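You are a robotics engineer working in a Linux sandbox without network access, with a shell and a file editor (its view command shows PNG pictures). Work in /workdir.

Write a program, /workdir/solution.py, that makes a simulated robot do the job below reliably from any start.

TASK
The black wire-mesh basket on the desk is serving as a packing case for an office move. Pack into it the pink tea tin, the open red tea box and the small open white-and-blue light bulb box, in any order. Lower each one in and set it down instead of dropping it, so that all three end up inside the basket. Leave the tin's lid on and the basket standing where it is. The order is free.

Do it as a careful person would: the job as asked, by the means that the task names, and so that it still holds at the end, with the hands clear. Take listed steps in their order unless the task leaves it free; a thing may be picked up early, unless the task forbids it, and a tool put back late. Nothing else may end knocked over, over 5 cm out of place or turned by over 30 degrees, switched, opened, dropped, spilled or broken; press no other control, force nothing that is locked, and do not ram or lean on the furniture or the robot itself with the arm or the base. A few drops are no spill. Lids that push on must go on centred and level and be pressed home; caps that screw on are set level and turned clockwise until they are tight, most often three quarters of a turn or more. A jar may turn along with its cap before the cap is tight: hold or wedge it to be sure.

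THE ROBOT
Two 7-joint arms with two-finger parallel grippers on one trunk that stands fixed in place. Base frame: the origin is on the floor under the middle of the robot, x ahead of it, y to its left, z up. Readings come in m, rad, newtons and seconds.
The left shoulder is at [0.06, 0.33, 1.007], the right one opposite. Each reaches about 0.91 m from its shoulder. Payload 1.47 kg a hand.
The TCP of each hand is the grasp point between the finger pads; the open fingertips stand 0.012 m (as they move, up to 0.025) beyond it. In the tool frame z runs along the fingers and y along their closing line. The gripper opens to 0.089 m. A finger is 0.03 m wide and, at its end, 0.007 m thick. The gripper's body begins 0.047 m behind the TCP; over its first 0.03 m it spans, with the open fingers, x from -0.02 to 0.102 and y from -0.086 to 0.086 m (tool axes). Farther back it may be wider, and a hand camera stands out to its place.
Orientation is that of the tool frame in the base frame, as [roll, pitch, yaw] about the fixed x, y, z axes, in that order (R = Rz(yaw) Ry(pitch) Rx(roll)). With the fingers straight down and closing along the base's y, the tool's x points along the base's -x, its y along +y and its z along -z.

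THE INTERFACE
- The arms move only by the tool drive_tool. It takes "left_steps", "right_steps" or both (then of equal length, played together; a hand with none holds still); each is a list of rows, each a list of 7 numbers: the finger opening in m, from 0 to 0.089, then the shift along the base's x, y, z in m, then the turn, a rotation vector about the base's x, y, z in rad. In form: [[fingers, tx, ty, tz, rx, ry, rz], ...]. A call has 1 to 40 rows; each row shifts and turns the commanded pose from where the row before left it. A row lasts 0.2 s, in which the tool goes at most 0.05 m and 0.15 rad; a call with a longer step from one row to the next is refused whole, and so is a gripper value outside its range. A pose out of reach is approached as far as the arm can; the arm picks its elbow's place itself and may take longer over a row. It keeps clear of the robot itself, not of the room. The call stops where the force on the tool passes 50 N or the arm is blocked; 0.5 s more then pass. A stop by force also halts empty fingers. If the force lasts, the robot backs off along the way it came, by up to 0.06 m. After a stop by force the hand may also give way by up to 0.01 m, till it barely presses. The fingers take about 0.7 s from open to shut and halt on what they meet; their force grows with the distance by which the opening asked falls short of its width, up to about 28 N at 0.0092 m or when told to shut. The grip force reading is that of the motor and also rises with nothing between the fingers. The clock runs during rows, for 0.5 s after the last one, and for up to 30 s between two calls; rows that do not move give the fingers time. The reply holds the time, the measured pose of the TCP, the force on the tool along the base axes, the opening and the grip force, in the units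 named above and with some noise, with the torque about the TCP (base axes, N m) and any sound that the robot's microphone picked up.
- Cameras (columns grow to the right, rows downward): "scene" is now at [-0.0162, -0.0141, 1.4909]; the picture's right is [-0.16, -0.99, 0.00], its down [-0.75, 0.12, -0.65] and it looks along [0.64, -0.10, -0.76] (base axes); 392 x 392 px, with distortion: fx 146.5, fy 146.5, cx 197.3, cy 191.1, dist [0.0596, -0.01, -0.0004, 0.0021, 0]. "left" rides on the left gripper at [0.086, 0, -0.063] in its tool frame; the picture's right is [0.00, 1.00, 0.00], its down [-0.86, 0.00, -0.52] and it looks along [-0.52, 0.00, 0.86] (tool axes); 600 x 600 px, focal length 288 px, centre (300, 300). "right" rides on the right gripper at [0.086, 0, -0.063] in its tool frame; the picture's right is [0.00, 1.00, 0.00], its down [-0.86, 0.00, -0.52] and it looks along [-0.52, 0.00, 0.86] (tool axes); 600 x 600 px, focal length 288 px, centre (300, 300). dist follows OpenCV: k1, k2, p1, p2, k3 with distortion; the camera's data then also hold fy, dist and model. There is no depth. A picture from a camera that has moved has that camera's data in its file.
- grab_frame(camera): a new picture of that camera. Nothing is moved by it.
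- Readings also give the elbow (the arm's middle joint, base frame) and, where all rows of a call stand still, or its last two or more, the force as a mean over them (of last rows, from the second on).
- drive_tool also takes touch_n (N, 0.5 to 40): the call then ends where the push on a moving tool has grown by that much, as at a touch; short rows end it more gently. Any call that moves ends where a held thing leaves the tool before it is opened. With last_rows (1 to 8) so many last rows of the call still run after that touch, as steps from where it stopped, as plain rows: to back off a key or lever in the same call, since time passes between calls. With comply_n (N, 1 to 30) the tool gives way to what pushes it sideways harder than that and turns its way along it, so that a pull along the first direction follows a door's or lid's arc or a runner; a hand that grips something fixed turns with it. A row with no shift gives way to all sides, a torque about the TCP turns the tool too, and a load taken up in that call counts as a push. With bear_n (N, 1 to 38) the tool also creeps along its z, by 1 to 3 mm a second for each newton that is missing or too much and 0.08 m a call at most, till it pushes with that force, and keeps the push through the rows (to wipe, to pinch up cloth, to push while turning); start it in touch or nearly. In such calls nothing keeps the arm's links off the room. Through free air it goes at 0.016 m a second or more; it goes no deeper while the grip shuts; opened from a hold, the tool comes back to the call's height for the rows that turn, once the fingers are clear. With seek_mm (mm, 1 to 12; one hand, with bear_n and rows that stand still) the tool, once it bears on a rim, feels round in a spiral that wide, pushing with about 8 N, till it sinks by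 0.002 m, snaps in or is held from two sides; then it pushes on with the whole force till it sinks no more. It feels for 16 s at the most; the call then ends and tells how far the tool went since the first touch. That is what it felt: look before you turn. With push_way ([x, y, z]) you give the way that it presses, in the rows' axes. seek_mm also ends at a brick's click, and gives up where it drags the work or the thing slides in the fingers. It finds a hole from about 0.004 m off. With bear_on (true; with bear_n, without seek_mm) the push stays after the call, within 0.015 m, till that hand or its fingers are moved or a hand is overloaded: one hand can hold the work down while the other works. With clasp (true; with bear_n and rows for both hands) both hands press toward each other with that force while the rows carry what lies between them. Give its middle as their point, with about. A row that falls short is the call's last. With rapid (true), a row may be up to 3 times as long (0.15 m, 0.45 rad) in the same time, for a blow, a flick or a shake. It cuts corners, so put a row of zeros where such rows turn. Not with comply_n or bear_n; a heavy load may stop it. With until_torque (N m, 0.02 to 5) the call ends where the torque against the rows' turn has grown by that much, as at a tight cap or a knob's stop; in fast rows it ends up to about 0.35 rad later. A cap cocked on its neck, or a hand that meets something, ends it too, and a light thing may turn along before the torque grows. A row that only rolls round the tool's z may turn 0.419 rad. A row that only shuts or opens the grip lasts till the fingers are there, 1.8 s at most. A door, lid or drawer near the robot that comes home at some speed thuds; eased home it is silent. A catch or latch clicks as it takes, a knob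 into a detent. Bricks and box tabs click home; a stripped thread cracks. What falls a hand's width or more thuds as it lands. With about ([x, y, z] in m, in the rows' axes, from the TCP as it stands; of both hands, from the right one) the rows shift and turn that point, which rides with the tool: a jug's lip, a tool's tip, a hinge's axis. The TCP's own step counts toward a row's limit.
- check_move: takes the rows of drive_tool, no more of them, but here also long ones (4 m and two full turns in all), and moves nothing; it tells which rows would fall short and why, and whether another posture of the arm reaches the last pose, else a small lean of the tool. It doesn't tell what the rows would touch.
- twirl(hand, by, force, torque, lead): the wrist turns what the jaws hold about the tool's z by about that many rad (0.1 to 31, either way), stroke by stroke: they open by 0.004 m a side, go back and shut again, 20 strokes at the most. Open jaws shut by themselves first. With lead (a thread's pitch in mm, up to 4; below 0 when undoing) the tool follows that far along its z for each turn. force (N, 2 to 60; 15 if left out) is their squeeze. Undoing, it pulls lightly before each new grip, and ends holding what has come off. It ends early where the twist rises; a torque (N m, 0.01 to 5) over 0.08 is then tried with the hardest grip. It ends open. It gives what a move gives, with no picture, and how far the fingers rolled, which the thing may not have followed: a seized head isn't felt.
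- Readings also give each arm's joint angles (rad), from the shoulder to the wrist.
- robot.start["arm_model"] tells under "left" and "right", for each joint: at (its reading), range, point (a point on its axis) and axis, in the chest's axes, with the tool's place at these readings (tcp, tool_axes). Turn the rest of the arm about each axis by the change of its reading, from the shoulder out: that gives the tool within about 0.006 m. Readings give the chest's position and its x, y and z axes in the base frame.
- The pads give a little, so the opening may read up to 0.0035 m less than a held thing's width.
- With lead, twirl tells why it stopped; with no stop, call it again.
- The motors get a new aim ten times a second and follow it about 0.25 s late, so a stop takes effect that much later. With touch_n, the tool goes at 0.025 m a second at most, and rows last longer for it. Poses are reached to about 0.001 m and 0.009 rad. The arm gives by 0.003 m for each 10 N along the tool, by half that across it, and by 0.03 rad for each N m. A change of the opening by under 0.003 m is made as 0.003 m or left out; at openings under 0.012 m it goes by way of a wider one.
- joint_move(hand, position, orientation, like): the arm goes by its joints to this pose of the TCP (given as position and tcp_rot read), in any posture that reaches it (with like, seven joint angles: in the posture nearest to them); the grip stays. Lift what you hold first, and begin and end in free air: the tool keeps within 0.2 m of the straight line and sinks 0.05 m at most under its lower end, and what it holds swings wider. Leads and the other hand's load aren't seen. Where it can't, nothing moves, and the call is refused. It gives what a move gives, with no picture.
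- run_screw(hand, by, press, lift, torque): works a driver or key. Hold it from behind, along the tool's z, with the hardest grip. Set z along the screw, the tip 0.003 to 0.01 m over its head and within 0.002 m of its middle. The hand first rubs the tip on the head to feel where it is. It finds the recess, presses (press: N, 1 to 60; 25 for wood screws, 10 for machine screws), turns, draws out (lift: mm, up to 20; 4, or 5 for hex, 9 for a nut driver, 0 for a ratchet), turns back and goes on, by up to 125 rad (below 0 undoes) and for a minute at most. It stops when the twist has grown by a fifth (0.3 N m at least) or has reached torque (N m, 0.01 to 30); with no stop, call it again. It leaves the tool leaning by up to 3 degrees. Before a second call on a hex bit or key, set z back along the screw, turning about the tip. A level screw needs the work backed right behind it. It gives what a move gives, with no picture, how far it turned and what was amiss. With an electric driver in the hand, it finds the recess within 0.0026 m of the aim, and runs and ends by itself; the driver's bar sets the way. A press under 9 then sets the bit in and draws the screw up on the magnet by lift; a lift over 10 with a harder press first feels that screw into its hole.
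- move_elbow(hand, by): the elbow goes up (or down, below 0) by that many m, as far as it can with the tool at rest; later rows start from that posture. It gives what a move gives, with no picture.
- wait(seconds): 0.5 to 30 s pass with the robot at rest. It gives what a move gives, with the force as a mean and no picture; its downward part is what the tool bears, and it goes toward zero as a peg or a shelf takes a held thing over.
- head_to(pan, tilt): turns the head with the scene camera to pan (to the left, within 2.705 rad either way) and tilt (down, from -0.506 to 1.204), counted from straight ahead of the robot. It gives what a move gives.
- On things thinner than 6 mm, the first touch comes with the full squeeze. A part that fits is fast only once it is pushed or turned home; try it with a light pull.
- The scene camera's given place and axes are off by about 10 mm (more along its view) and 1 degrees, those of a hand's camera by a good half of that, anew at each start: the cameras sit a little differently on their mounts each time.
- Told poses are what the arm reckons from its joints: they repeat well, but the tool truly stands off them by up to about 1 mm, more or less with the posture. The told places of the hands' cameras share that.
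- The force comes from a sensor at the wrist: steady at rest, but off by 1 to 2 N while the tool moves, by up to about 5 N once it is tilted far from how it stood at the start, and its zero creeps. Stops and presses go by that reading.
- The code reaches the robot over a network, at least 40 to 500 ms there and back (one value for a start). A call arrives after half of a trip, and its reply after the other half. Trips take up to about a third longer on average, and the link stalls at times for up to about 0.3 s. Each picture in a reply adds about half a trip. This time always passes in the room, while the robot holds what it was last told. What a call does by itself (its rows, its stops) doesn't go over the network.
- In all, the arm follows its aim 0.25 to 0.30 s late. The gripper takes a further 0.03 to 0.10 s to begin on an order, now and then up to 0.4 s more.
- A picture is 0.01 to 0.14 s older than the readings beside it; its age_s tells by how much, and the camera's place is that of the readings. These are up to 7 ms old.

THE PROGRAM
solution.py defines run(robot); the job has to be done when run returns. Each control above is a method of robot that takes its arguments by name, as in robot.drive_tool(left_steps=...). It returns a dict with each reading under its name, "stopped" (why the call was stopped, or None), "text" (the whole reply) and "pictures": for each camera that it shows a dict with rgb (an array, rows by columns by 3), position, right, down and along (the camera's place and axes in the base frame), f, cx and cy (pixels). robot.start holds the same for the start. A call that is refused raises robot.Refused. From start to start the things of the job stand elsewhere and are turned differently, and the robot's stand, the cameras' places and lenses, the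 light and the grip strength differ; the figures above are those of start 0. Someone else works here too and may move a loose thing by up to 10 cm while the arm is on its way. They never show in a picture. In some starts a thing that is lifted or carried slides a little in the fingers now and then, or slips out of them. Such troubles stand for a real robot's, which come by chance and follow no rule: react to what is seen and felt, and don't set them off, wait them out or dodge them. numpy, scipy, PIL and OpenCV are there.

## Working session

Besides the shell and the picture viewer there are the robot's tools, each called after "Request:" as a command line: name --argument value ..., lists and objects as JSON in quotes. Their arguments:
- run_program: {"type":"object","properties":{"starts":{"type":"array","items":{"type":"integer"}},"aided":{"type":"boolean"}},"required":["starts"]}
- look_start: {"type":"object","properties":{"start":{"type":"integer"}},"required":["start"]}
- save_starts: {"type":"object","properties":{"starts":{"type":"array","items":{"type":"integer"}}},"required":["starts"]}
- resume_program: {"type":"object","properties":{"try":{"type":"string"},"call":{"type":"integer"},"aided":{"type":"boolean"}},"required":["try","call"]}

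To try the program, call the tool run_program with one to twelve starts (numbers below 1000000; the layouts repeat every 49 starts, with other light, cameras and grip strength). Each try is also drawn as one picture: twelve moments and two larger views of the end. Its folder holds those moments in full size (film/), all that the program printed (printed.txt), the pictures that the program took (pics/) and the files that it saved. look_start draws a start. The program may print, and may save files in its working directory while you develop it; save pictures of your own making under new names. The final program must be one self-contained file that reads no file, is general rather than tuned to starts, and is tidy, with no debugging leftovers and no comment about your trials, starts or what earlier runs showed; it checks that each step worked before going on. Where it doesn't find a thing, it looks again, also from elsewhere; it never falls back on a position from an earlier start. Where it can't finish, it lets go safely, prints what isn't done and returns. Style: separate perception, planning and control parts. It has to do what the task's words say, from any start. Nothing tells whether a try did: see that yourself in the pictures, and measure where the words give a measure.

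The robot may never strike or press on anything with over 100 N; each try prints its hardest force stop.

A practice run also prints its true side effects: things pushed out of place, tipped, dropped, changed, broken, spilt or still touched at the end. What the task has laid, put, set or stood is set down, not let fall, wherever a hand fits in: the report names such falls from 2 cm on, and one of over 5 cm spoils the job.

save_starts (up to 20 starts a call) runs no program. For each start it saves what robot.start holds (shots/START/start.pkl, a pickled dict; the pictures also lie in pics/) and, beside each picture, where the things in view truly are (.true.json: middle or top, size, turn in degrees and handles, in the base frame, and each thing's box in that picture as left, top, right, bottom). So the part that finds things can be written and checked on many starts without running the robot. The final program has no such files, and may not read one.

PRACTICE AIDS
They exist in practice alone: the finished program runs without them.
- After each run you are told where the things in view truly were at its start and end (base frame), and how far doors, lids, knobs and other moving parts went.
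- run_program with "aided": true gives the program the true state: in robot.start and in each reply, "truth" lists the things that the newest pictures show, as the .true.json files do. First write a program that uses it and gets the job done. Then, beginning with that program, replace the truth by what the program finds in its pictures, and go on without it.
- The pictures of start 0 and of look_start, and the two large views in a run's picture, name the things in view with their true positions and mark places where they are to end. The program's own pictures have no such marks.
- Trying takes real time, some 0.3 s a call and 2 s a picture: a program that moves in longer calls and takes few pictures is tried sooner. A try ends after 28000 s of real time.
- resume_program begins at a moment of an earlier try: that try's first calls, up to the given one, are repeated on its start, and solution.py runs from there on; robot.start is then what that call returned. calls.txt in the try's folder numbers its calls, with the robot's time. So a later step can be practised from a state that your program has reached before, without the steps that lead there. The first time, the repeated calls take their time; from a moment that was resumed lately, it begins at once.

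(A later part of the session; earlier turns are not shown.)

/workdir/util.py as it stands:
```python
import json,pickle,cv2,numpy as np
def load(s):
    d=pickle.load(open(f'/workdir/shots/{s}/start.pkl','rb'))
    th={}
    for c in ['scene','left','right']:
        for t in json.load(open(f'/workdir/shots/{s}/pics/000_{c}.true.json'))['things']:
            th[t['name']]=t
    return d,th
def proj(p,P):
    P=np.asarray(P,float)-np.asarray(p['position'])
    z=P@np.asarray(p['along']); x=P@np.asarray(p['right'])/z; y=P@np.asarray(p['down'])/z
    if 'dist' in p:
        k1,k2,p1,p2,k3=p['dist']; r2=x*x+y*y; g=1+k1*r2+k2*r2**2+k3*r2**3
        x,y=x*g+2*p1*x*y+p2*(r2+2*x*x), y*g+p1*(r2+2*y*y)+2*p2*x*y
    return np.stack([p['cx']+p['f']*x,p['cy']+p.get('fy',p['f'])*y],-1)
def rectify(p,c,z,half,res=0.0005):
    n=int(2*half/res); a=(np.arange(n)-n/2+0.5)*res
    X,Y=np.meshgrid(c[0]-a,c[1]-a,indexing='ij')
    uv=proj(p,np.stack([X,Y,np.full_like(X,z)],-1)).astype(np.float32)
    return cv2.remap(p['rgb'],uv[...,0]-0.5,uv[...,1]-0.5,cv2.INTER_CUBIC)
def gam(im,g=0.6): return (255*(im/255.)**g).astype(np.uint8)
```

Request:
run_program --starts '[36,37,38,49,99,149,199,249,299,349,399,449]' --aided true

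```text
start 36: the program ran to its end; ended at 326 s after 144 calls; force stops 0; side effects: none; picture: runs/024_start36/film.png
truly, at the start (base frame, m): tea tin middle [0.669, -0.136, 0.806], turned -10.0 degrees; waste paper basket middle [0.648, 0.075, 0.895], turned 170.0 degrees; tea box middle [0.522, -0.264, 0.789], turned 169.0 degrees; light bulb box middle [0.486, 0.384, 0.809], turned 94.0 degrees
truly, at the end (base frame, m): tea tin middle [0.651, 0.077, 0.912], turned 88.0 degrees; waste paper basket middle [0.648, 0.075, 0.895], turned 170.0 degrees; tea box middle [0.649, 0.08, 0.99], turned 178.0 degrees; light bulb box middle [0.646, 0.077, 0.813], turned -179.0 degrees
truly, parts that move: camera card door turns from 0 (shut) to 110 (open) degrees: 0 at the start, 0 to 0 on the way, 0 at the end; shutter button slides from 0 (shut) to 2 (open) mm: -0 at the start, -0 to -0 on the way, -0 at the end; camera view key slides from 0 (shut) to 1 (open) mm: -0 at the start, -0 to -0 on the way, -0 at the end; camera thumb wheel turns from 0 (shut) to 360 (open) degrees: -0 at the start, -0 to -0 on the way, -0 at the end; touchpad slides from 0 (shut) to 1 (open) mm: -0 at the start, -0 to -0 on the way, -0 at the end; alt key slides from 0 (shut) to 1 (open) mm: -0 at the start, -0 to -0 on the way, -0 at the end; menu key slides from 0 (shut) to 1 (open) mm: -0 at the start, -0 to -0 on the way, -0 at the end; function key slides from 0 (shut) to 1 (open) mm: -0 at the start, -0 to -0 on the way, -0 at the end
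Looking again: the tea box is not where it was.
Looking again: the tea box slipped out of the fingers.

start 37: the program ran to its end; ended at 214 s after 95 calls; force stops 0; side effects: none; picture: runs/024_start37/film.png
truly, at the start (base frame, m): tea tin middle [0.511, -0.396, 0.806], turned -21.0 degrees; waste paper basket middle [0.55, 0.099, 0.895], turned -155.0 degrees; tea box middle [0.493, -0.216, 0.789], turned 146.0 degrees; light bulb box middle [0.56, 0.331, 0.809], turned -22.0 degrees
truly, at the end (base frame, m): tea tin middle [0.551, 0.095, 0.912], turned -84.0 degrees; waste paper basket middle [0.55, 0.099, 0.895], turned -155.0 degrees; tea box middle [0.55, 0.097, 0.988], turned 179.0 degrees; light bulb box middle [0.551, 0.099, 0.813], turned 90.0 degrees
truly, parts that move: camera card door turns from 0 (shut) to 110 (open) degrees: 0 at the start, 0 to 0 on the way, 0 at the end; shutter button slides from 0 (shut) to 2 (open) mm: -0 at the start, -0 to -0 on the way, -0 at the end; camera view key slides from 0 (shut) to 1 (open) mm: -0 at the start, -0 to -0 on the way, -0 at the end; camera thumb wheel turns from 0 (shut) to 360 (open) degrees: -0 at the start, -0 to -0 on the way, -0 at the end; touchpad slides from 0 (shut) to 1 (open) mm: -0 at the start, -0 to -0 on the way, -0 at the end; function key slides from 0 (shut) to 1 (open) mm: -0 at the start, -0 to -0 on the way, -0 at the end; menu key slides from 0 (shut) to 1 (open) mm: -0 at the start, -0 to -0 on the way, -0 at the end; control key slides from 0 (shut) to 1 (open) mm: -0 at the start, -0 to -0 on the way, -0 at the end

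start 38: the program ran to its end; ended at 235 s after 94 calls; force stops 0; side effects: none; picture: runs/024_start38/film.png
truly, at the start (base frame, m): tea tin middle [0.539, -0.416, 0.806], turned 138.0 degrees; waste paper basket middle [0.586, 0.018, 0.895], turned 98.0 degrees; tea box middle [0.68, -0.219, 0.789], turned 158.0 degrees; light bulb box middle [0.544, 0.227, 0.809], turned -94.0 degrees
truly, at the end (base frame, m): tea tin middle [0.589, 0.018, 0.909], turned 179.0 degrees; waste paper basket middle [0.586, 0.018, 0.895], turned 98.0 degrees; tea box middle [0.59, 0.017, 0.987], turned -91.0 degrees; light bulb box middle [0.588, 0.017, 0.813], turned -180.0 degrees
truly, parts that move: menu mouse button slides from 0 (shut) to 1 (open) mm: -0 at the start, -0 to -0 on the way, -0 at the end; scroll wheel turns from 0 (shut) to 360 (open) degrees: -0 at the start, -0 to -0 on the way, -0 at the end; main mouse button slides from 0 (shut) to 1 (open) mm: -0 at the start, -0 to -0 on the way, -0 at the end; touchpad slides from 0 (shut) to 1 (open) mm: -0 at the start, -0 to -0 on the way, -0 at the end; left arrow key slides from 0 (shut) to 1 (open) mm: -0 at the start, -0 to -0 on the way, -0 at the end; second alt key slides from 0 (shut) to 1 (open) mm: -0 at the start, -0 to -0 on the way, -0 at the end; space bar slides from 0 (shut) to 1 (open) mm: -0 at the start, -0 to -0 on the way, -0 at the end; second control key slides from 0 (shut) to 1 (open) mm: -0 at the start, -0 to -0 on the way, -0 at the end

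start 49: the program ran to its end; ended at 306 s after 124 calls; force stops 0; side effects: none; picture: runs/024_start49/film.png
truly, at the start (base frame, m): tea tin middle [0.581, -0.492, 0.806], turned -144.0 degrees; waste paper basket middle [0.534, -0.084, 0.895], turned 32.0 degrees; tea box middle [0.425, -0.493, 0.789], turned -155.0 degrees; light bulb box middle [0.468, 0.305, 0.809], turned 107.0 degrees
truly, at the end (base frame, m): tea tin middle [0.544, -0.08, 0.912], turned -66.0 degrees; waste paper basket middle [0.534, -0.084, 0.895], turned 32.0 degrees; tea box middle [0.545, -0.081, 0.99], turned 119.0 degrees; light bulb box middle [0.545, -0.078, 0.813], turned -59.0 degrees
truly, parts that move: touchpad slides from 0 (shut) to 1 (open) mm: -0 at the start, -0 to -0 on the way, -0 at the end; main mouse button slides from 0 (shut) to 1 (open) mm: -0 at the start, -0 to -0 on the way, -0 at the end; scroll wheel turns from 0 (shut) to 360 (open) degrees: -0 at the start, -0 to -0 on the way, -0 at the end; menu mouse button slides from 0 (shut) to 1 (open) mm: -0 at the start, -0 to -0 on the way, -0 at the end; space bar slides from 0 (shut) to 1 (open) mm: -0 at the start, -0 to -0 on the way, -0 at the end; right arrow key slides from 0 (shut) to 1 (open) mm: -0 at the start, -0 to -0 on the way, -0 at the end; second control key slides from 0 (shut) to 1 (open) mm: -0 at the start, -0 to -0 on the way, -0 at the end; second alt key slides from 0 (shut) to 1 (open) mm: -0 at the start, -0 to -0 on the way, -0 at the end
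Looking again: the tea box is not where it was.
Looking again: the tea box slipped out of the fingers.

start 99: the program ran to its end; ended at 316 s after 135 calls; force stops 0; side effects: none; picture: runs/024_start99/film.png
truly, at the start (base frame, m): tea tin middle [0.687, -0.078, 0.806], turned -39.0 degrees; waste paper basket middle [0.553, 0.233, 0.895], turned 122.0 degrees; tea box middle [0.542, -0.279, 0.789], turned 69.0 degrees; light bulb box middle [0.514, 0.538, 0.809], turned -66.0 degrees
truly, at the end (base frame, m): tea tin middle [0.552, 0.237, 0.909], turned 22.0 degrees; waste paper basket middle [0.553, 0.233, 0.895], turned 123.0 degrees; tea box middle [0.553, 0.245, 0.986], turned -89.0 degrees; light bulb box middle [0.554, 0.234, 0.813], turned 1.0 degrees
truly, parts that move: shutter button slides from 0 (shut) to 2 (open) mm: -0 at the start, -0 to -0 on the way, -0 at the end; camera view key slides from 0 (shut) to 1 (open) mm: -0 at the start, -0 to -0 on the way, -0 at the end; camera card door turns from 0 (shut) to 110 (open) degrees: 0 at the start, 0 to 0 on the way, 0 at the end; camera thumb wheel turns from 0 (shut) to 360 (open) degrees: -0 at the start, -0 to -0 on the way, -0 at the end; camera erase key slides from 0 (shut) to 1 (open) mm: -0 at the start, -0 to -0 on the way, -0 at the end; top pedestal drawer slides from 0 (shut) to 455 (open) mm: 0 at the start, 0 to 0 on the way, 0 at the end; control key slides from 0 (shut) to 1 (open) mm: -0 at the start, -0 to -0 on the way, -0 at the end; touchpad slides from 0 (shut) to 1 (open) mm: -0 at the start, -0 to -0 on the way, -0 at the end

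start 149: the program ran to its end; ended at 290 s after 108 calls; force stops 0; side effects: none; picture: runs/024_start149/film.png
truly, at the start (base frame, m): tea tin middle [0.694, -0.38, 0.806], turned -117.0 degrees; waste paper basket middle [0.642, -0.129, 0.895], turned 82.0 degrees; tea box middle [0.553, -0.465, 0.789], turned -96.0 degrees; light bulb box middle [0.552, 0.118, 0.809], turned -41.0 degrees
truly, at the end (base frame, m): tea tin middle [0.643, -0.137, 0.909], turned 167.0 degrees; waste paper basket middle [0.642, -0.129, 0.895], turned 82.0 degrees; tea box middle [0.643, -0.136, 0.987], turned -90.0 degrees; light bulb box middle [0.643, -0.129, 0.813], turned -180.0 degrees
truly, parts that move: touchpad slides from 0 (shut) to 1 (open) mm: -0 at the start, -0 to -0 on the way, -0 at the end; right arrow key slides from 0 (shut) to 1 (open) mm: -0 at the start, -0 to -0 on the way, -0 at the end; down arrow key slides from 0 (shut) to 1 (open) mm: -0 at the start, -0 to -0 on the way, -0 at the end; left arrow key slides from 0 (shut) to 1 (open) mm: -0 at the start, -0 to -0 on the way, -0 at the end; main mouse button slides from 0 (shut) to 1 (open) mm: -0 at the start, -0 to -0 on the way, -0 at the end; second control key slides from 0 (shut) to 1 (open) mm: -0 at the start, -0 to -0 on the way, -0 at the end; scroll wheel turns from 0 (shut) to 360 (open) degrees: -0 at the start, -0 to -0 on the way, -0 at the end; second alt key slides from 0 (shut) to 1 (open) mm: -0 at the start, -0 to -0 on the way, -0 at the end
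Looking again: the light bulb box is not where it was.

start 199: the program ran to its end; ended at 235 s after 111 calls; force stops 0; side effects: none; picture: runs/024_start199/film.png
truly, at the start (base frame, m): tea tin middle [0.6, -0.397, 0.806], turned -39.0 degrees; waste paper basket middle [0.571, 0.043, 0.895], turned -27.0 degrees; tea box middle [0.455, -0.318, 0.789], turned -17.0 degrees; light bulb box middle [0.484, 0.359, 0.809], turned 108.0 degrees
truly, at the end (base frame, m): tea tin middle [0.574, 0.043, 0.909], turned 0.0 degrees; waste paper basket middle [0.571, 0.043, 0.895], turned -27.0 degrees; tea box middle [0.575, 0.042, 0.987], turned 90.0 degrees; light bulb box middle [0.573, 0.043, 0.813], turned 180.0 degrees
truly, parts that move: camera card door turns from 0 (shut) to 110 (open) degrees: 0 at the start, 0 to 0 on the way, 0 at the end; shutter button slides from 0 (shut) to 2 (open) mm: -0 at the start, -0 to -0 on the way, -0 at the end; camera view key slides from 0 (shut) to 1 (open) mm: -0 at the start, -0 to -0 on the way, -0 at the end; camera thumb wheel turns from 0 (shut) to 360 (open) degrees: -0 at the start, -0 to -0 on the way, -0 at the end; touchpad slides from 0 (shut) to 1 (open) mm: -0 at the start, -0 to -0 on the way, -0 at the end; space bar slides from 0 (shut) to 1 (open) mm: -0 at the start, -0 to -0 on the way, -0 at the end; second alt key slides from 0 (shut) to 1 (open) mm: -0 at the start, -0 to -0 on the way, -0 at the end; second control key slides from 0 (shut) to 1 (open) mm: -0 at the start, -0 to -0 on the way, -0 at the end
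Looking again: the tea box slipped out of the fingers.

start 249: the program ran to its end; ended at 280 s after 123 calls; force stops 0; side effects: none; picture: runs/024_start249/film.png
truly, at the start (base frame, m): tea tin middle [0.554, -0.411, 0.806], turned -165.0 degrees; waste paper basket middle [0.543, -0.193, 0.895], turned 167.0 degrees; tea box middle [0.486, -0.532, 0.789], turned -27.0 degrees; light bulb box middle [0.56, 0.211, 0.809], turned 68.0 degrees
truly, at the end (base frame, m): tea tin middle [0.556, -0.191, 0.99], turned -3.0 degrees; waste paper basket middle [0.542, -0.193, 0.895], turned 167.0 degrees; tea box middle [0.557, -0.188, 0.914], turned -3.0 degrees; light bulb box middle [0.558, -0.188, 0.813], turned 179.0 degrees
truly, parts that move: touchpad slides from 0 (shut) to 1 (open) mm: -0 at the start, -0 to -0 on the way, -0 at the end; space bar slides from 0 (shut) to 1 (open) mm: -0 at the start, -0 to -0 on the way, -0 at the end; menu key slides from 0 (shut) to 1 (open) mm: -0 at the start, -0 to -0 on the way, -0 at the end; alt key slides from 0 (shut) to 1 (open) mm: -0 at the start, -0 to -0 on the way, -0 at the end; function key slides from 0 (shut) to 1 (open) mm: -0 at the start, -0 to -0 on the way, -0 at the end; control key slides from 0 (shut) to 1 (open) mm: -0 at the start, -0 to -0 on the way, -0 at the end; letter z key slides from 0 (shut) to 1 (open) mm: -0 at the start, -0 to -0 on the way, -0 at the end; letter x key slides from 0 (shut) to 1 (open) mm: -0 at the start, -0 to -0 on the way, -0 at the end
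Looking again: the tea tin did not tip over freely.
Looking again: the hand did not get to the tea tin.

start 299: the program ran to its end; ended at 209 s after 94 calls; force stops 0; side effects: none; picture: runs/024_start299/film.png
truly, at the start (base frame, m): tea tin middle [0.615, -0.495, 0.806], turned 180.0 degrees; waste paper basket middle [0.57, 0.067, 0.895], turned 31.0 degrees; tea box middle [0.482, -0.354, 0.789], turned 119.0 degrees; light bulb box middle [0.54, 0.384, 0.809], turned -13.0 degrees
truly, at the end (base frame, m): tea tin middle [0.569, 0.067, 0.909], turned -2.0 degrees; waste paper basket middle [0.57, 0.067, 0.895], turned 31.0 degrees; tea box middle [0.57, 0.067, 0.987], turned -92.0 degrees; light bulb box middle [0.571, 0.066, 0.813], turned 1.0 degrees
truly, parts that move: camera card door turns from 0 (shut) to 110 (open) degrees: 0 at the start, 0 to 0 on the way, 0 at the end; touchpad slides from 0 (shut) to 1 (open) mm: -0 at the start, -0 to -0 on the way, -0 at the end; second alt key slides from 0 (shut) to 1 (open) mm: -0 at the start, -0 to -0 on the way, -0 at the end; left arrow key slides from 0 (shut) to 1 (open) mm: -0 at the start, -0 to -0 on the way, -0 at the end; space bar slides from 0 (shut) to 1 (open) mm: -0 at the start, -0 to -0 on the way, -0 at the end; second control key slides from 0 (shut) to 1 (open) mm: -0 at the start, -0 to -0 on the way, -0 at the end; down arrow key slides from 0 (shut) to 1 (open) mm: -0 at the start, -0 to -0 on the way, -0 at the end; right arrow key slides from 0 (shut) to 1 (open) mm: -0 at the start, -0 to -0 on the way, -0 at the end

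start 349: the program ran to its end; ended at 275 s after 114 calls; force stops 0; side effects: none; picture: runs/024_start349/film.png
truly, at the start (base frame, m): tea tin middle [0.491, -0.24, 0.806], turned -41.0 degrees; waste paper basket middle [0.643, 0.191, 0.895], turned 86.0 degrees; tea box middle [0.61, -0.061, 0.789], turned 24.0 degrees; light bulb box middle [0.484, 0.41, 0.809], turned -25.0 degrees
truly, at the end (base frame, m): tea tin middle [0.643, 0.194, 0.909], turned -153.0 degrees; waste paper basket middle [0.643, 0.191, 0.895], turned 86.0 degrees; tea box middle [0.645, 0.192, 0.987], turned -90.0 degrees; light bulb box middle [0.644, 0.193, 0.813], turned 0.0 degrees
truly, parts that move: camera card door turns from 0 (shut) to 110 (open) degrees: 0 at the start, 0 to 0 on the way, 0 at the end; shutter button slides from 0 (shut) to 2 (open) mm: -0 at the start, -0 to -0 on the way, -0 at the end; camera view key slides from 0 (shut) to 1 (open) mm: -0 at the start, -0 to -0 on the way, -0 at the end; camera thumb wheel turns from 0 (shut) to 360 (open) degrees: -0 at the start, -0 to -0 on the way, -0 at the end; touchpad slides from 0 (shut) to 1 (open) mm: -0 at the start, -0 to -0 on the way, -0 at the end; control key slides from 0 (shut) to 1 (open) mm: -0 at the start, -0 to -0 on the way, -0 at the end; function key slides from 0 (shut) to 1 (open) mm: -0 at the start, -0 to -0 on the way, -0 at the end; menu key slides from 0 (shut) to 1 (open) mm: -0 at the start, -0 to -0 on the way, -0 at the end

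start 399: the program ran to its end; ended at 407 s after 201 calls; force stops 0; side effects: none; picture: runs/024_start399/film.png
truly, at the start (base frame, m): tea tin middle [0.644, -0.253, 0.806], turned -37.0 degrees; waste paper basket middle [0.597, 0.169, 0.895], turned 179.0 degrees; tea box middle [0.484, -0.371, 0.789], turned 14.0 degrees; light bulb box middle [0.496, 0.542, 0.809], turned -21.0 degrees
truly, at the end (base frame, m): tea tin middle [0.594, 0.173, 0.912], turned -28.0 degrees; waste paper basket middle [0.597, 0.169, 0.895], turned 179.0 degrees; tea box middle [0.592, -0.054, 0.789], turned -27.0 degrees; light bulb box middle [0.596, 0.174, 0.813], turned 0.0 degrees
truly, parts that move: camera view key slides from 0 (shut) to 1 (open) mm: -0 at the start, -0 to -0 on the way, -0 at the end; shutter button slides from 0 (shut) to 2 (open) mm: -0 at the start, -0 to -0 on the way, -0 at the end; camera card door turns from 0 (shut) to 110 (open) degrees: 0 at the start, 0 to 0 on the way, 0 at the end; camera thumb wheel turns from 0 (shut) to 360 (open) degrees: -0 at the start, -0 to -0 on the way, -0 at the end; camera erase key slides from 0 (shut) to 1 (open) mm: -0 at the start, -0 to -0 on the way, -0 at the end; top pedestal drawer slides from 0 (shut) to 455 (open) mm: 0 at the start, 0 to 0 on the way, 0 at the end; touchpad slides from 0 (shut) to 1 (open) mm: -0 at the start, -0 to -0 on the way, -0 at the end; control key slides from 0 (shut) to 1 (open) mm: -0 at the start, -0 to -0 on the way, -0 at the end
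Looking again: the tea box slipped out of the fingers.
Looking again: the tea box slipped out of the fingers.
Looking again: the tea box is not where it was.
Looking again: the tea box slipped out of the fingers.
Looking again: the tea box does not rest as it was put.

start 449: the program ran to its end; ended at 264 s after 113 calls; force stops 0; side effects: none; picture: runs/024_start449/film.png
truly, at the start (base frame, m): tea tin middle [0.58, -0.305, 0.806], turned 49.0 degrees; waste paper basket middle [0.634, -0.075, 0.895], turned 82.0 degrees; tea box middle [0.533, -0.509, 0.789], turned 138.0 degrees; light bulb box middle [0.576, 0.253, 0.809], turned 5.0 degrees
truly, at the end (base frame, m): tea tin middle [0.638, -0.07, 0.909], turned -2.0 degrees; waste paper basket middle [0.634, -0.075, 0.895], turned 82.0 degrees; tea box middle [0.637, -0.073, 0.985], turned 178.0 degrees; light bulb box middle [0.636, -0.074, 0.813], turned -180.0 degrees
truly, parts that move: touchpad slides from 0 (shut) to 1 (open) mm: -0 at the start, -0 to -0 on the way, -0 at the end; menu key slides from 0 (shut) to 1 (open) mm: -0 at the start, -0 to -0 on the way, -0 at the end; function key slides from 0 (shut) to 1 (open) mm: -0 at the start, -0 to -0 on the way, -0 at the end; right arrow key slides from 0 (shut) to 1 (open) mm: -0 at the start, -0 to -0 on the way, -0 at the end; down arrow key slides from 0 (shut) to 1 (open) mm: -0 at the start, -0 to -0 on the way, -0 at the end; left arrow key slides from 0 (shut) to 1 (open) mm: -0 at the start, -0 to -0 on the way, -0 at the end; end key slides from 0 (shut) to 1 (open) mm: -0 at the start, -0 to -0 on the way, -0 at the end; second control key slides from 0 (shut) to 1 (open) mm: -0 at the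 start, -0 to -0 on the way, -0 at the end
```

```bash
cd /workdir && grep -v "locate \[" runs/024_start399/dev.txt | sed -n '/tea box,shift/,$p' | cut -c1-250
```

```text
 170.4 #75 next_move [] -> [tea box,shift tw0.00 c2.3 right[ 0.483 -0.369  0.796  0.249  0.   ] d0.0320 a0.000 cost0.2] 
 178.1 #79 refit [tea box] -> True Box(0.482,-0.371,14,h0.078,b0.750) err[-2.  0.] tilt0 z0.789
 182.8 #81 refit [tea box] -> True Box(0.482,-0.372,14,h0.078,b0.750) err[-2. -1.] tilt0 z0.789
 186.9 #83 glimpses [tea box] -> True 
 188.7 #84 close_on [right@[ 0.482 -0.372  0.796] gap0.0644,tea box,right[ 0.482 -0.372  0.796  0.243  0.   ] d0.0320 a0.000 cost0.2,0.0] -> None 
 192.0 #85 STOP stopped in row 13 (right hand): the held thing left the tool; the commanded pose is now the measured one
 192.0 #85 heard: thud
 194.6 #87 SETBACK the tea box slipped out of the fingers [ 0.547 -0.372  1.189]
 201.6 #93 follow_basket [0.2] -> False [0.596 0.172]
 201.6 #93   cand tea box 0.75 [[1.131,Box(0.545,-0.372,14,h0.078,b0.750)],[0.752,Box(0.535,-0.375,15,h0.078,b0.750)],[0.642,Box(0.544,-0.367,189,h0.066,b0.750)],[0.63,Box(0.548,-0.380,14,h0.066,b0.750)]]
 201.6 #93   cand tea box 0.755 []
 201.6 #93   cand tea box 0.955 []
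 201.6 #93   cand tea box 0.873 []
 201.6 #93 seek [tea box,[[0.34,0.797],[-0.622,-0.122]],0.7] -> None Box(0.545,-0.372,14,h0.078,b0.750) err[-2.  2.] tilt0 z0.789
 201.6 #93 next_move [] -> [tea box,shift tw0.00 c2.2 right[ 0.545 -0.372  0.796  0.251  0.   ] d0.0320 a0.000 cost0.0] 
 207.8 #96 refit [tea box] -> True Box(0.545,-0.374,15,h0.078,b0.750) err[-2.  0.] tilt0 z0.789
 211.7 #98 refit [tea box] -> True Box(0.545,-0.375,14,h0.078,b0.750) err[-2. -1.] tilt0 z0.789
 215.4 #100 glimpses [tea box] -> True 
 217.2 #101 close_on [right@[ 0.545 -0.376  0.797] gap0.0644,tea box,right[ 0.545 -0.375  0.796  0.243  0.   ] d0.0320 a0.000 cost0.0,0.0] -> None 
 219.6 #102 STOP stopped in row 10 (right hand): the held thing left the tool; the commanded pose is now the measured one
 219.6 #102 heard: thud
 222.8 #104 SETBACK the tea box slipped out of the fingers [ 0.545 -0.376  1.19 ]
 229.8 #110 follow_basket [0.2] -> False [0.596 0.172]
 229.8 #110   cand tea box 0.75 [[1.118,Box(0.546,-0.374,14,h0.078,b0.750)],[0.774,Box(0.544,-0.369,14,h0.066,b0.750)],[0.758,Box(0.535,-0.377,15,h0.078,b0.750)],[0.617,Box(0.547,-0.382,12,h0.066,b0.750)]]
 229.8 #110   cand tea box 0.755 []
 229.8 #110   cand tea box 0.955 []
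 229.8 #110   cand tea box 0.873 []
 229.8 #110 seek [tea box,[[0.34,0.795],[-0.626,-0.126]],0.7] -> None Box(0.546,-0.374,14,h0.078,b0.750) err[-0.  2.] tilt0 z0.789
 229.8 #110 next_move [] -> [tea box,shift tw0.00 c2.2 right[ 0.546 -0.374  0.796  0.249  0.   ] d0.0320 a0.000 cost0.0] 
 236.1 #113 refit [tea box] -> True Box(0.545,-0.374,13,h0.078,b0.750) err[-1.  2.] tilt0 z0.789
 239.9 #115 refit [tea box] -> False Box(0.545,-0.374,13,h0.078,b0.750) err[48. 62.] tilt0 z0.789
 243.6 #116 SETBACK the tea box is not where it was [ 0.545 -0.374]
 249.8 #122 follow_basket [0.2] -> False [0.596 0.172]
 249.8 #122 refit [tea box] -> False Box(0.545,-0.374,13,h0.078,b0.750) err[48. 62.] tilt0 z0.789
 249.8 #122   cand tea box 0.75 [[1.124,Box(0.496,-0.435,14,h0.078,b0.750)],[0.773,Box(0.484,-0.438,14,h0.078,b0.750)],[0.679,Box(0.495,-0.428,12,h0.066,b0.750)],[0.619,Box(0.499,-0.443,14,h0.066,b0.750)]]
 249.8 #122   cand tea box 0.755 []
 249.8 #122   cand tea box 0.955 []
 249.8 #122   cand tea box 0.873 []
 249.8 #122 seek [tea box,[[0.34,0.795],[-0.624,-0.124]],0.7] -> None Box(0.496,-0.435,14,h0.078,b0.750) err[-1.  1.] tilt0 z0.789
 249.8 #122 next_move [] -> [tea box,shift tw0.00 c2.3 right[ 0.496 -0.435  0.796  0.237  0.   ] d0.0320 a0.000 cost0.1] 
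 257.4 #125 refit [tea box] -> True Box(0.495,-0.436,14,h0.078,b0.750) err[-2.  0.] tilt0 z0.789
 261.9 #127 refit [tea box] -> True Box(0.495,-0.437,15,h0.078,b0.750) err[-2. -1.] tilt0 z0.789
 265.8 #129 glimpses [tea box] -> True 
 267.6 #130 close_on [right@[ 0.496 -0.437  0.796] gap0.0648,tea box,right[ 0.495 -0.437  0.796  0.254  0.   ] d0.0320 a0.000 cost0.1,0.0] -> None 
 294.3 #135 lower [right@[ 0.48  -0.099  0.796] gap0.0648,tea box,right[ 0.48  -0.1    0.796 -0.748  0.   ] d0.0320 a0.000 cost0.2,True] -> right[ 0.48  -0.099  0.796 -0.748  0.   ] d0.0318 a0.000 cost0.2 
 300.8 #141 refit [tea box,0.03] -> True Box(0.480,-0.100,-43,h0.078,b0.750) err[-1.  0.] tilt0 z0.789
 300.8 #141 next_move [] -> [tea box,pack tw0.00 c0.2 left[ 0.48  -0.1    0.796 -0.748  0.   ] d0.0320 a0.000 cost0.2] 
 311.1 #145 refit [tea box] -> True Box(0.483,-0.099,-43,h0.078,b0.750) err[2. 1.] tilt0 z0.789
 315.8 #147 refit [tea box] -> True Box(0.482,-0.100,-43,h0.078,b0.750) err[1. 0.] tilt0 z0.789
 319.9 #149 glimpses [tea box] -> True 
 321.5 #150 close_on [left@[ 0.482 -0.1    0.797] gap0.0648,tea box,left[ 0.482 -0.1    0.796 -0.751  0.   ] d0.0320 a0.000 cost0.2,0.0] -> None 
 326.4 #152 STOP stopped in row 4 (left hand): the held thing left the tool; the commanded pose is now the measured one
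 326.4 #152 heard: thud
 329.0 #154 SETBACK the tea box slipped out of the fingers [0.569 0.022 1.19 ]
 339.1 #166 follow_basket [0.2] -> False [0.596 0.172]
 339.1 #166 refit [tea tin] -> True Box(0.591,0.176,1,h0.082,b0.873) err[-3.  3.] tilt90 z0.912
 339.1 #166   cand tea box 0.75 [[1.124,Box(0.580,-0.027,154,h0.078,b0.750)],[0.691,Box(0.578,-0.034,156,h0.066,b0.750)],[0.64,Box(0.595,-0.034,155,h0.078,b0.750)],[0.635,Box(0.574,-0.046,155,h0.066,b0.750)]]
 339.1 #166   cand tea box 0.755 []
 339.1 #166   cand tea box 0.955 [[0.228,Box(0.587,0.120,79,h0.066,b0.955)],[0.123,Box(0.582,0.127,72,h0.078,b0.955)]]
 339.1 #166   cand tea box 0.873 [[0.043,Box(0.578,0.105,72,h0.078,b0.873)]]
 339.1 #166 seek [tea box,[[0.34,0.819],[-0.228,0.272]],0.7] -> None Box(0.580,-0.027,154,h0.078,b0.750) err[2. 2.] tilt0 z0.789
 339.1 #166 next_move [] -> [tea box,pack tw0.00 c3.7 right[ 0.593 -0.033  0.813  2.691  0.5  ] d0.0150 a-0.015 cost1.9] 
 356.8 #170 refit [tea box] -> True Box(0.574,-0.033,154,h0.078,b0.750) err[-4. -4.] tilt0 z0.789
 361.1 #172 refit [tea box] -> True Box(0.576,-0.030,154,h0.078,b0.750) err[-2. -1.] tilt0 z0.789
 364.3 #174 glimpses [tea box] -> True 
 365.9 #175 close_on [right@[ 0.59  -0.037  0.814] gap0.0644,tea box,right[ 0.59  -0.036  0.813  2.68   0.5  ] d0.0150 a-0.015 cost1.9,0.0] -> None 
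 373.4 #177 right hand out of reach, approached as far as the arm can: row 18 (row 18: joint 1 at its end (1 is at the shoulder); short by 0.009 m and 0.087 rad)
 373.4 #178 follow_basket [0.11] -> False [0.596 0.172]
 374.4 #179 right hand out of reach, approached as far as the arm can: row 1 (row 1: joint 1 at its end (1 is at the shoulder); short by 0.009 m and 0.087 rad)
 374.4 #179 lower [right@[0.579 0.097 1.189] gap0.0644,tea box,right[0.576 0.176 1.018 0.017 0.5  ] d0.0150 a-0.015 cost1.8,False] -> None 
 375.2 #180 right hand out of reach, approached as far as the arm can: row 1 (row 1: joint 1 at its end (1 is at the shoulder); short by 0.005 m and 0.07 rad)
 375.2 #181 follow_basket [0.11] -> False [0.596 0.172]
 376.2 #182 right hand out of reach, approached as far as the arm can: row 1 (row 1: joint 1 at its end (1 is at the shoulder); short by 0.005 m and 0.122 rad)
 376.2 #182 lower [right@[0.579 0.098 1.189] gap0.0644,tea box,right[0.589 0.165 1.018 0.017 0.5  ] d0.0150 a-0.015 cost4.2,False] -> None 
 377.1 #183 right hand out of reach, approached as far as the arm can: row 1 (row 1: joint 1 at its end (1 is at the shoulder); short by 0.005 m and 0.105 rad)
 377.1 #184 follow_basket [0.11] -> False [0.596 0.172]
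 378.0 #185 right hand out of reach, approached as far as the arm can: row 1 (row 1: joint 1 at its end (1 is at the shoulder); short by 0.004 m and 0.087 rad)
 378.0 #185 lower [right@[0.579 0.098 1.188] gap0.0644,tea box,right[0.576 0.176 1.018 0.017 0.5  ] d0.0150 a-0.015 cost5.8,False] -> None 
 379.1 #186 right hand out of reach, approached as far as the arm can: row 2 (row 2: joint 1 at its end (1 is at the shoulder); short by 0.002 m and 0.105 rad)
 383.6 #187 lower [right@[ 0.587 -0.076  1.189] gap0.0644,tea box,right[ 0.59  -0.036  0.813  2.68   0.5  ] d0.0150 a-0.015 cost1.9] -> None 
 388.3 #188 STOP stopped in row 20 (right hand): the held thing left the tool; the commanded pose is now the measured one
 388.3 #188 heard: thud
 393.8 #194 refit [tea box,0.03] -> False Box(0.574,-0.071,154,h0.078,b1.027) err[-18. -17.] tilt0 z0.789
 393.8 #194 SETBACK the tea box does not rest as it was put [ 0.588 -0.077  1.09   2.68   0.5  ]
 403.2 #200 follow_basket [0.2] -> False [0.596 0.172]
 403.2 #200 refit [tea box] -> False Box(0.574,-0.071,154,h0.078,b1.027) err[-18. -17.] tilt0 z0.789
 403.2 #200   cand tea box 0.75 []
 403.2 #200   cand tea box 0.755 []
 403.2 #200   cand tea box 0.955 []
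 403.2 #200   cand tea box 0.873 []
 403.2 #200 seek [tea box,[[0.49,0.702],[0.066,0.278]],0.7] -> None Box(0.574,-0.071,154,h0.078,b1.027) err[-18. -17.] tilt0 z0.789
 403.2 #200 next_move [] -> None 
```

```bash
cd /workdir && grep -v "locate \[\|cand" runs/024_start249/dev.txt | sed -n '/tea tin,tip/,$p' | cut -c1-250 | head -30
```

```text
 196.4 #78 next_move [] -> [tea tin,tip tw0.00 c2.1 right[ 0.553 -0.4    0.857 -1.317  0.   ] d0.0090 a-0.012 cost0.9] 
 202.1 #81 refit [tea tin] -> True Box(0.553,-0.412,14,h0.116,b0.750) err[-1. -1.] tilt0 z0.806
 206.4 #83 refit [tea tin] -> True Box(0.554,-0.412,15,h0.116,b0.750) err[-0. -1.] tilt0 z0.806
 209.7 #85 glimpses [tea tin] -> True 
 211.4 #86 close_on [right@[ 0.551 -0.4    0.858] gap0.0815,tea tin,right[ 0.551 -0.4    0.857 -1.303  0.   ] d0.0090 a-0.012 cost0.9,0.078] -> None 
 217.6 #87 right hand out of reach, approached as far as the arm can: row 16 (row 16: joint 1 at its end (1 is at the shoulder); short by 0.006 m and 0.0 rad)
 219.9 #89 right hand out of reach, approached as far as the arm can: row 1 (row 1: joint 1 at its end (1 is at the shoulder); short by 0.029 m and 0.0 rad)
 219.9 #89 SETBACK the tea tin did not tip over freely [ 0.584 -0.521  0.849]
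 220.7 #90 right hand out of reach, approached as far as the arm can: row 1 (row 1: joint 1 at its end (1 is at the shoulder); short by 0.029 m and 0.0 rad)
 221.7 #92 right hand out of reach, approached as far as the arm can: row 1 (row 1: joint 1 at its end (1 is at the shoulder); short by 0.031 m and 0.017 rad)
 222.7 #94 right hand out of reach, approached as far as the arm can: row 1 (row 1: joint 1 at its end (1 is at the shoulder); short by 0.03 m and 0.017 rad)
 222.7 #95 follow_basket [0.2] -> False [ 0.545 -0.193]
 222.7 #95 seek [tea tin,[[0.34,0.834],[-0.771,-0.271]],0.7] -> None Box(0.578,-0.505,105,h0.082,b0.750) err[-1. -3.] tilt88 z0.789
 222.7 #95 next_move [] -> [tea tin,pack tw0.00 c0.1 right[ 0.578 -0.505  0.8   -1.304  0.   ] d0.0320 a0.000 cost0.0] 
 226.0 #96 right hand out of reach, approached as far as the arm can: row 1 (row 1: joint 1 at its end (1 is at the shoulder); short by 0.033 m and 0.017 rad)
 229.2 #97 SETBACK the hand did not get to the tea tin [ 0.578 -0.505  0.8   -1.304  0.   ]
 234.8 #103 follow_basket [0.2] -> False [ 0.545 -0.193]
 234.8 #103 refit [tea tin] -> True Box(0.579,-0.504,105,h0.082,b0.750) err[ 0. -2.] tilt88 z0.789
 234.8 #103 next_move [] -> [tea tin,pack tw0.00 c0.2 right[ 0.579 -0.504  0.8    1.828  0.   ] d0.0320 a0.000 cost0.2] 
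 241.8 #106 refit [tea tin] -> True Box(0.580,-0.505,105,h0.082,b0.750) err[ 1. -3.] tilt88 z0.789
 246.0 #108 refit [tea tin] -> True Box(0.580,-0.505,106,h0.082,b0.750) err[ 1. -3.] tilt88 z0.789
 249.9 #110 glimpses [tea tin] -> True 
 251.5 #111 close_on [right@[ 0.581 -0.504  0.8  ] gap0.0737,tea tin,right[ 0.58  -0.505  0.8    1.841  0.   ] d0.0320 a0.000 cost0.2,0.0] -> None 
 260.6 #114 follow_basket [0.11] -> False [ 0.545 -0.193]
 271.3 #116 lower [right@[ 0.556 -0.19   1.002] gap0.0737,tea tin,right[ 0.556 -0.191  1.001 -1.631  0.   ] d0.0320 a0.000 cost0.1,True] -> right[ 0.556 -0.19   1.002 -1.631  0.   ] d0.0307 a0.000 cost0.1 
 276.8 #122 refit [tea tin,0.03] -> True Box(0.555,-0.190,-94,h0.082,b0.951) err[-1.  1.] tilt90 z0.99
 276.8 #122 next_move [] -> None 
```

```bash
cd /workdir && cat fk.py | head -40; python3 - <<'EOF'
import pickle,numpy as np
for run,a,b in (('024_start249',76,104),('024_start399',166,188)):
    L=pickle.load(open(f'/workdir/runs/{run}/log.pkl','rb'))
    print(run,L[0][2]['arm_model']['right']['range'])
    for i,(n,k,r) in enumerate(L):
        if n=='drive_tool' and 'right_steps' in k and a<=i<=b:
            print(i,len(k['right_steps']),r['right_position'],r['right_tcp_rot'],r['right_joint angles'],r['right_elbow'])
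EOF
grep -l "at its end\|out of reach" runs/02*/dev.txt runs/01[6-9]*/dev.txt
```

```text
import pickle,numpy as np
from scipy.spatial.transform import Rotation as Rot
from util import load
d,_=load(0);AM=d['arm_model']
def fk(h,q):
    m=AM[h];P=np.array(m['point']+[m['tcp']]);A=np.array(m['axis']);
    for i in range(7):
        r=Rot.from_rotvec(A[i]*(q[i]-m['at'][i]));P[i+1:]=P[i]+r.apply(P[i+1:]-P[i]);
        if i<6:A[i+1:]=r.apply(A[i+1:])
    return P+[0,0,1.007],A
def describe(h,r):
    q=r[h+'_joint angles'];P,A=fk(h,q);S=P[0];E=P[3];W=P[4]
    ax=(W-S)/np.linalg.norm(W-S);e=E-S;e-=ax*(e@ax);up=np.array([0,0,1.])-ax*ax[2];sw=np.degrees(np.arctan2(np.cross(up,e)@ax,up@e))
    return f"{h} tcp {np.round(P[7],3)} W {np.round(W,3)} |SW| {np.linalg.norm(W-S):.3f} swivel {sw:.0f} fore slope {np.degrees(np.arcsin(abs(A[4][2]))):.0f} q {np.round(q,2)}"
if __name__=='__main__':
    for run in ('003','004'):
        log=pickle.load(open(f'runs/{run}_start0/log.pkl','rb'));last=None
        for h,t,r in log:
            if 'pictures' in r or t.startswith(('close','lift','put','open','down 0.0')):continue
            print(t,describe(h,r))
024_start249 [[-3.05433, 3.05433], [-2.02458, 2.05949], [-3.05433, 3.05433], [-0.05236, 3.15905], [-3.05433, 3.05433], [-1.65806, 3.10669], [-3.05433, 3.05433]]
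77 5 [0.5231, -0.1869, 1.19] [-3.14, -0.005, -0.047] [-1.806, -0.33, 1.778, 1.236, 0.335, 1.815, 0.115] [0.135, -0.2401, 1.281]
79 10 [0.5555, -0.4398, 1.1892] [3.14, 0.011, -1.323] [-2.519, -0.539, 1.71, 1.063, 0.583, 1.943, 0.766] [0.218, -0.2811, 1.2549]
80 7 [0.5543, -0.4364, 0.9762] [-3.141, -0.004, -1.314] [-2.11, -0.595, 1.623, 1.845, 0.614, 1.312, 0.661] [0.19, -0.2139, 1.2479]
82 17 [0.551, -0.4008, 0.9012] [-3.141, -0.005, -1.324] [-2.053, -0.658, 1.71, 2.002, 0.721, 1.147, 0.674] [0.192, -0.19, 1.2338]
84 11 [0.5507, -0.4001, 0.8575] [-3.136, 0.004, -1.307] [-2.114, -0.695, 1.813, 2.047, 0.799, 1.059, 0.613] [0.2051, -0.187, 1.2241]
86 3 [0.5506, -0.4001, 0.8578] [-3.136, 0.004, -1.307] [-2.112, -0.693, 1.812, 2.049, 0.799, 1.059, 0.613] [0.2051, -0.187, 1.2241]
87 20 [0.5848, -0.5225, 0.8341] [3.136, 0.658, -1.302] [-3.061, -1.452, 1.55, 1.134, 1.658, 2.274, 0.314] [0.3542, -0.3591, 1.0429]
88 3 [0.5842, -0.5226, 0.834] [3.138, 0.66, -1.302] [-3.061, -1.45, 1.555, 1.138, 1.656, 2.274, 0.314] [0.3542, -0.3591, 1.0429]
89 9 [0.584, -0.5208, 0.8487] [3.138, 0.66, -1.302] [-3.061, -1.388, 1.606, 1.133, 1.581, 2.253, 0.319] [0.352, -0.3591, 1.0581]
90 20 [0.5843, -0.5199, 0.862] [-3.136, 0.656, -1.288] [-3.06, -1.368, 1.597, 1.127, 1.571, 2.265, 0.318] [0.351, -0.3591, 1.0649]
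92 20 [0.5843, -0.5177, 0.8722] [-3.142, 0.656, -1.292] [-3.06, -1.351, 1.592, 1.119, 1.564, 2.279, 0.33] [0.3499, -0.3589, 1.0701]
94 22 [0.5845, -0.5165, 0.8823] [-3.142, 0.656, -1.292] [-3.063, -1.335, 1.588, 1.108, 1.557, 2.29, 0.339] [0.348, -0.36, 1.0741]
96 12 [0.584, -0.5143, 0.8935] [3.136, 0.649, -1.286] [-3.06, -1.286, 1.63, 1.1, 1.494, 2.271, 0.346] [0.345, -0.3591, 1.0859]
97 13 [0.5784, -0.5051, 1.1905] [-3.113, -0.014, -1.306] [-2.906, -0.911, 1.213, 0.784, 1.283, 2.225, 0.538] [0.2859, -0.3259, 1.2011]
98 7 [0.4166, -0.5836, 1.1808] [-3.138, -0.55, -0.614] [-2.318, -1.197, 0.703, 2.025, 1.213, 1.724, -0.829] [0.2601, -0.1639, 1.1511]
100 5 [0.6065, -0.513, 1.181] [3.133, -0.55, -0.327] [-2.381, -1.141, 0.969, 1.611, 1.422, 1.676, -0.681] [0.2741, -0.1861, 1.156]
102 5 [0.496, -0.3452, 1.1816] [-3.136, -0.555, -0.033] [-1.878, -1.307, 0.651, 2.019, 1.323, 1.881, -0.873] [0.172, -0.0799, 1.124]
104 16 [0.5796, -0.5033, 1.1893] [3.117, 0.019, 1.833] [-2.847, -0.742, 1.595, 0.815, 0.899, 2.058, -2.525] [0.2651, -0.3219, 1.2218]
024_start399 [[-3.05433, 3.05433], [-2.02458, 2.05949], [-3.05433, 3.05433], [-0.05236, 3.15905], [-3.05433, 3.05433], [-1.65806, 3.10669], [-3.05433, 3.05433]]
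168 30 [0.5917, -0.0734, 1.1906] [2.768, -0.173, 2.82] [2.826, -0.836, -1.562, 0.836, -0.634, 1.796, -1.998] [0.283, -0.3479, 1.2039]
169 8 [0.5902, -0.073, 0.9377] [3.138, -0.501, 2.69] [2.908, -1.189, -1.752, 0.951, -0.684, 1.836, -1.908] [0.34, -0.344, 1.108]
171 17 [0.5862, -0.0399, 0.8622] [3.138, -0.501, 2.692] [2.93, -1.269, -1.827, 1.047, -0.709, 1.672, -1.895] [0.348, -0.3399, 1.081]
173 12 [0.59, -0.037, 0.8131] [-3.138, -0.496, 2.678] [2.941, -1.337, -1.862, 1.059, -0.752, 1.604, -1.902] [0.3529, -0.338, 1.0601]
175 3 [0.5898, -0.0372, 0.8139] [-3.14, -0.496, 2.679] [2.936, -1.335, -1.859, 1.063, -0.752, 1.602, -1.902] [0.353, -0.339, 1.0609]
176 13 [0.5866, -0.0758, 1.1891] [2.784, -0.197, 2.806] [2.824, -0.853, -1.527, 0.833, -0.658, 1.827, -1.965] [0.2848, -0.3489, 1.201]
177 25 [0.5793, 0.0965, 1.1888] [3.133, -0.499, 0.864] [3.056, -0.798, -1.6, 1.056, -0.972, 1.415, 0.211] [0.2751, -0.2961, 1.2109]
179 8 [0.5791, 0.0973, 1.1891] [3.133, -0.499, 0.846] [3.063, -0.792, -1.609, 1.054, -0.976, 1.415, 0.229] [0.2741, -0.294, 1.211]
180 8 [0.5789, 0.0978, 1.1892] [3.14, -0.505, 0.825] [3.056, -0.791, -1.607, 1.065, -0.976, 1.405, 0.251] [0.2732, -0.2961, 1.2119]
182 7 [0.5792, 0.0978, 1.1887] [3.14, -0.504, 0.808] [3.058, -0.785, -1.614, 1.065, -0.977, 1.407, 0.269] [0.273, -0.2948, 1.2121]
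183 7 [0.5798, 0.0978, 1.1882] [3.14, -0.503, 0.794] [3.063, -0.784, -1.62, 1.065, -0.981, 1.407, 0.283] [0.272, -0.2938, 1.2133]
185 8 [0.5794, 0.098, 1.1882] [-3.141, -0.503, 0.769] [3.065, -0.801, -1.587, 1.063, -1.025, 1.428, 0.319] [0.275, -0.2941, 1.2099]
186 24 [0.5798, 0.095, 1.1891] [-3.138, -0.513, 0.667] [3.056, -0.801, -1.564, 1.091, -1.082, 1.438, 0.442] [0.274, -0.2959, 1.211]
187 19 [0.5872, -0.0763, 1.1892] [2.78, -0.19, 2.801] [2.852, -0.995, -1.229, 0.831, -0.955, 1.923, -1.874] [0.3, -0.3502, 1.1809]
188 40 [0.5875, -0.0772, 1.0898] [2.958, -0.361, 2.757] [2.894, -1.124, -1.333, 0.843, -0.922, 1.995, -1.833] [0.324, -0.3441, 1.1451]
runs/024_start249/dev.txt
runs/024_start399/dev.txt
```

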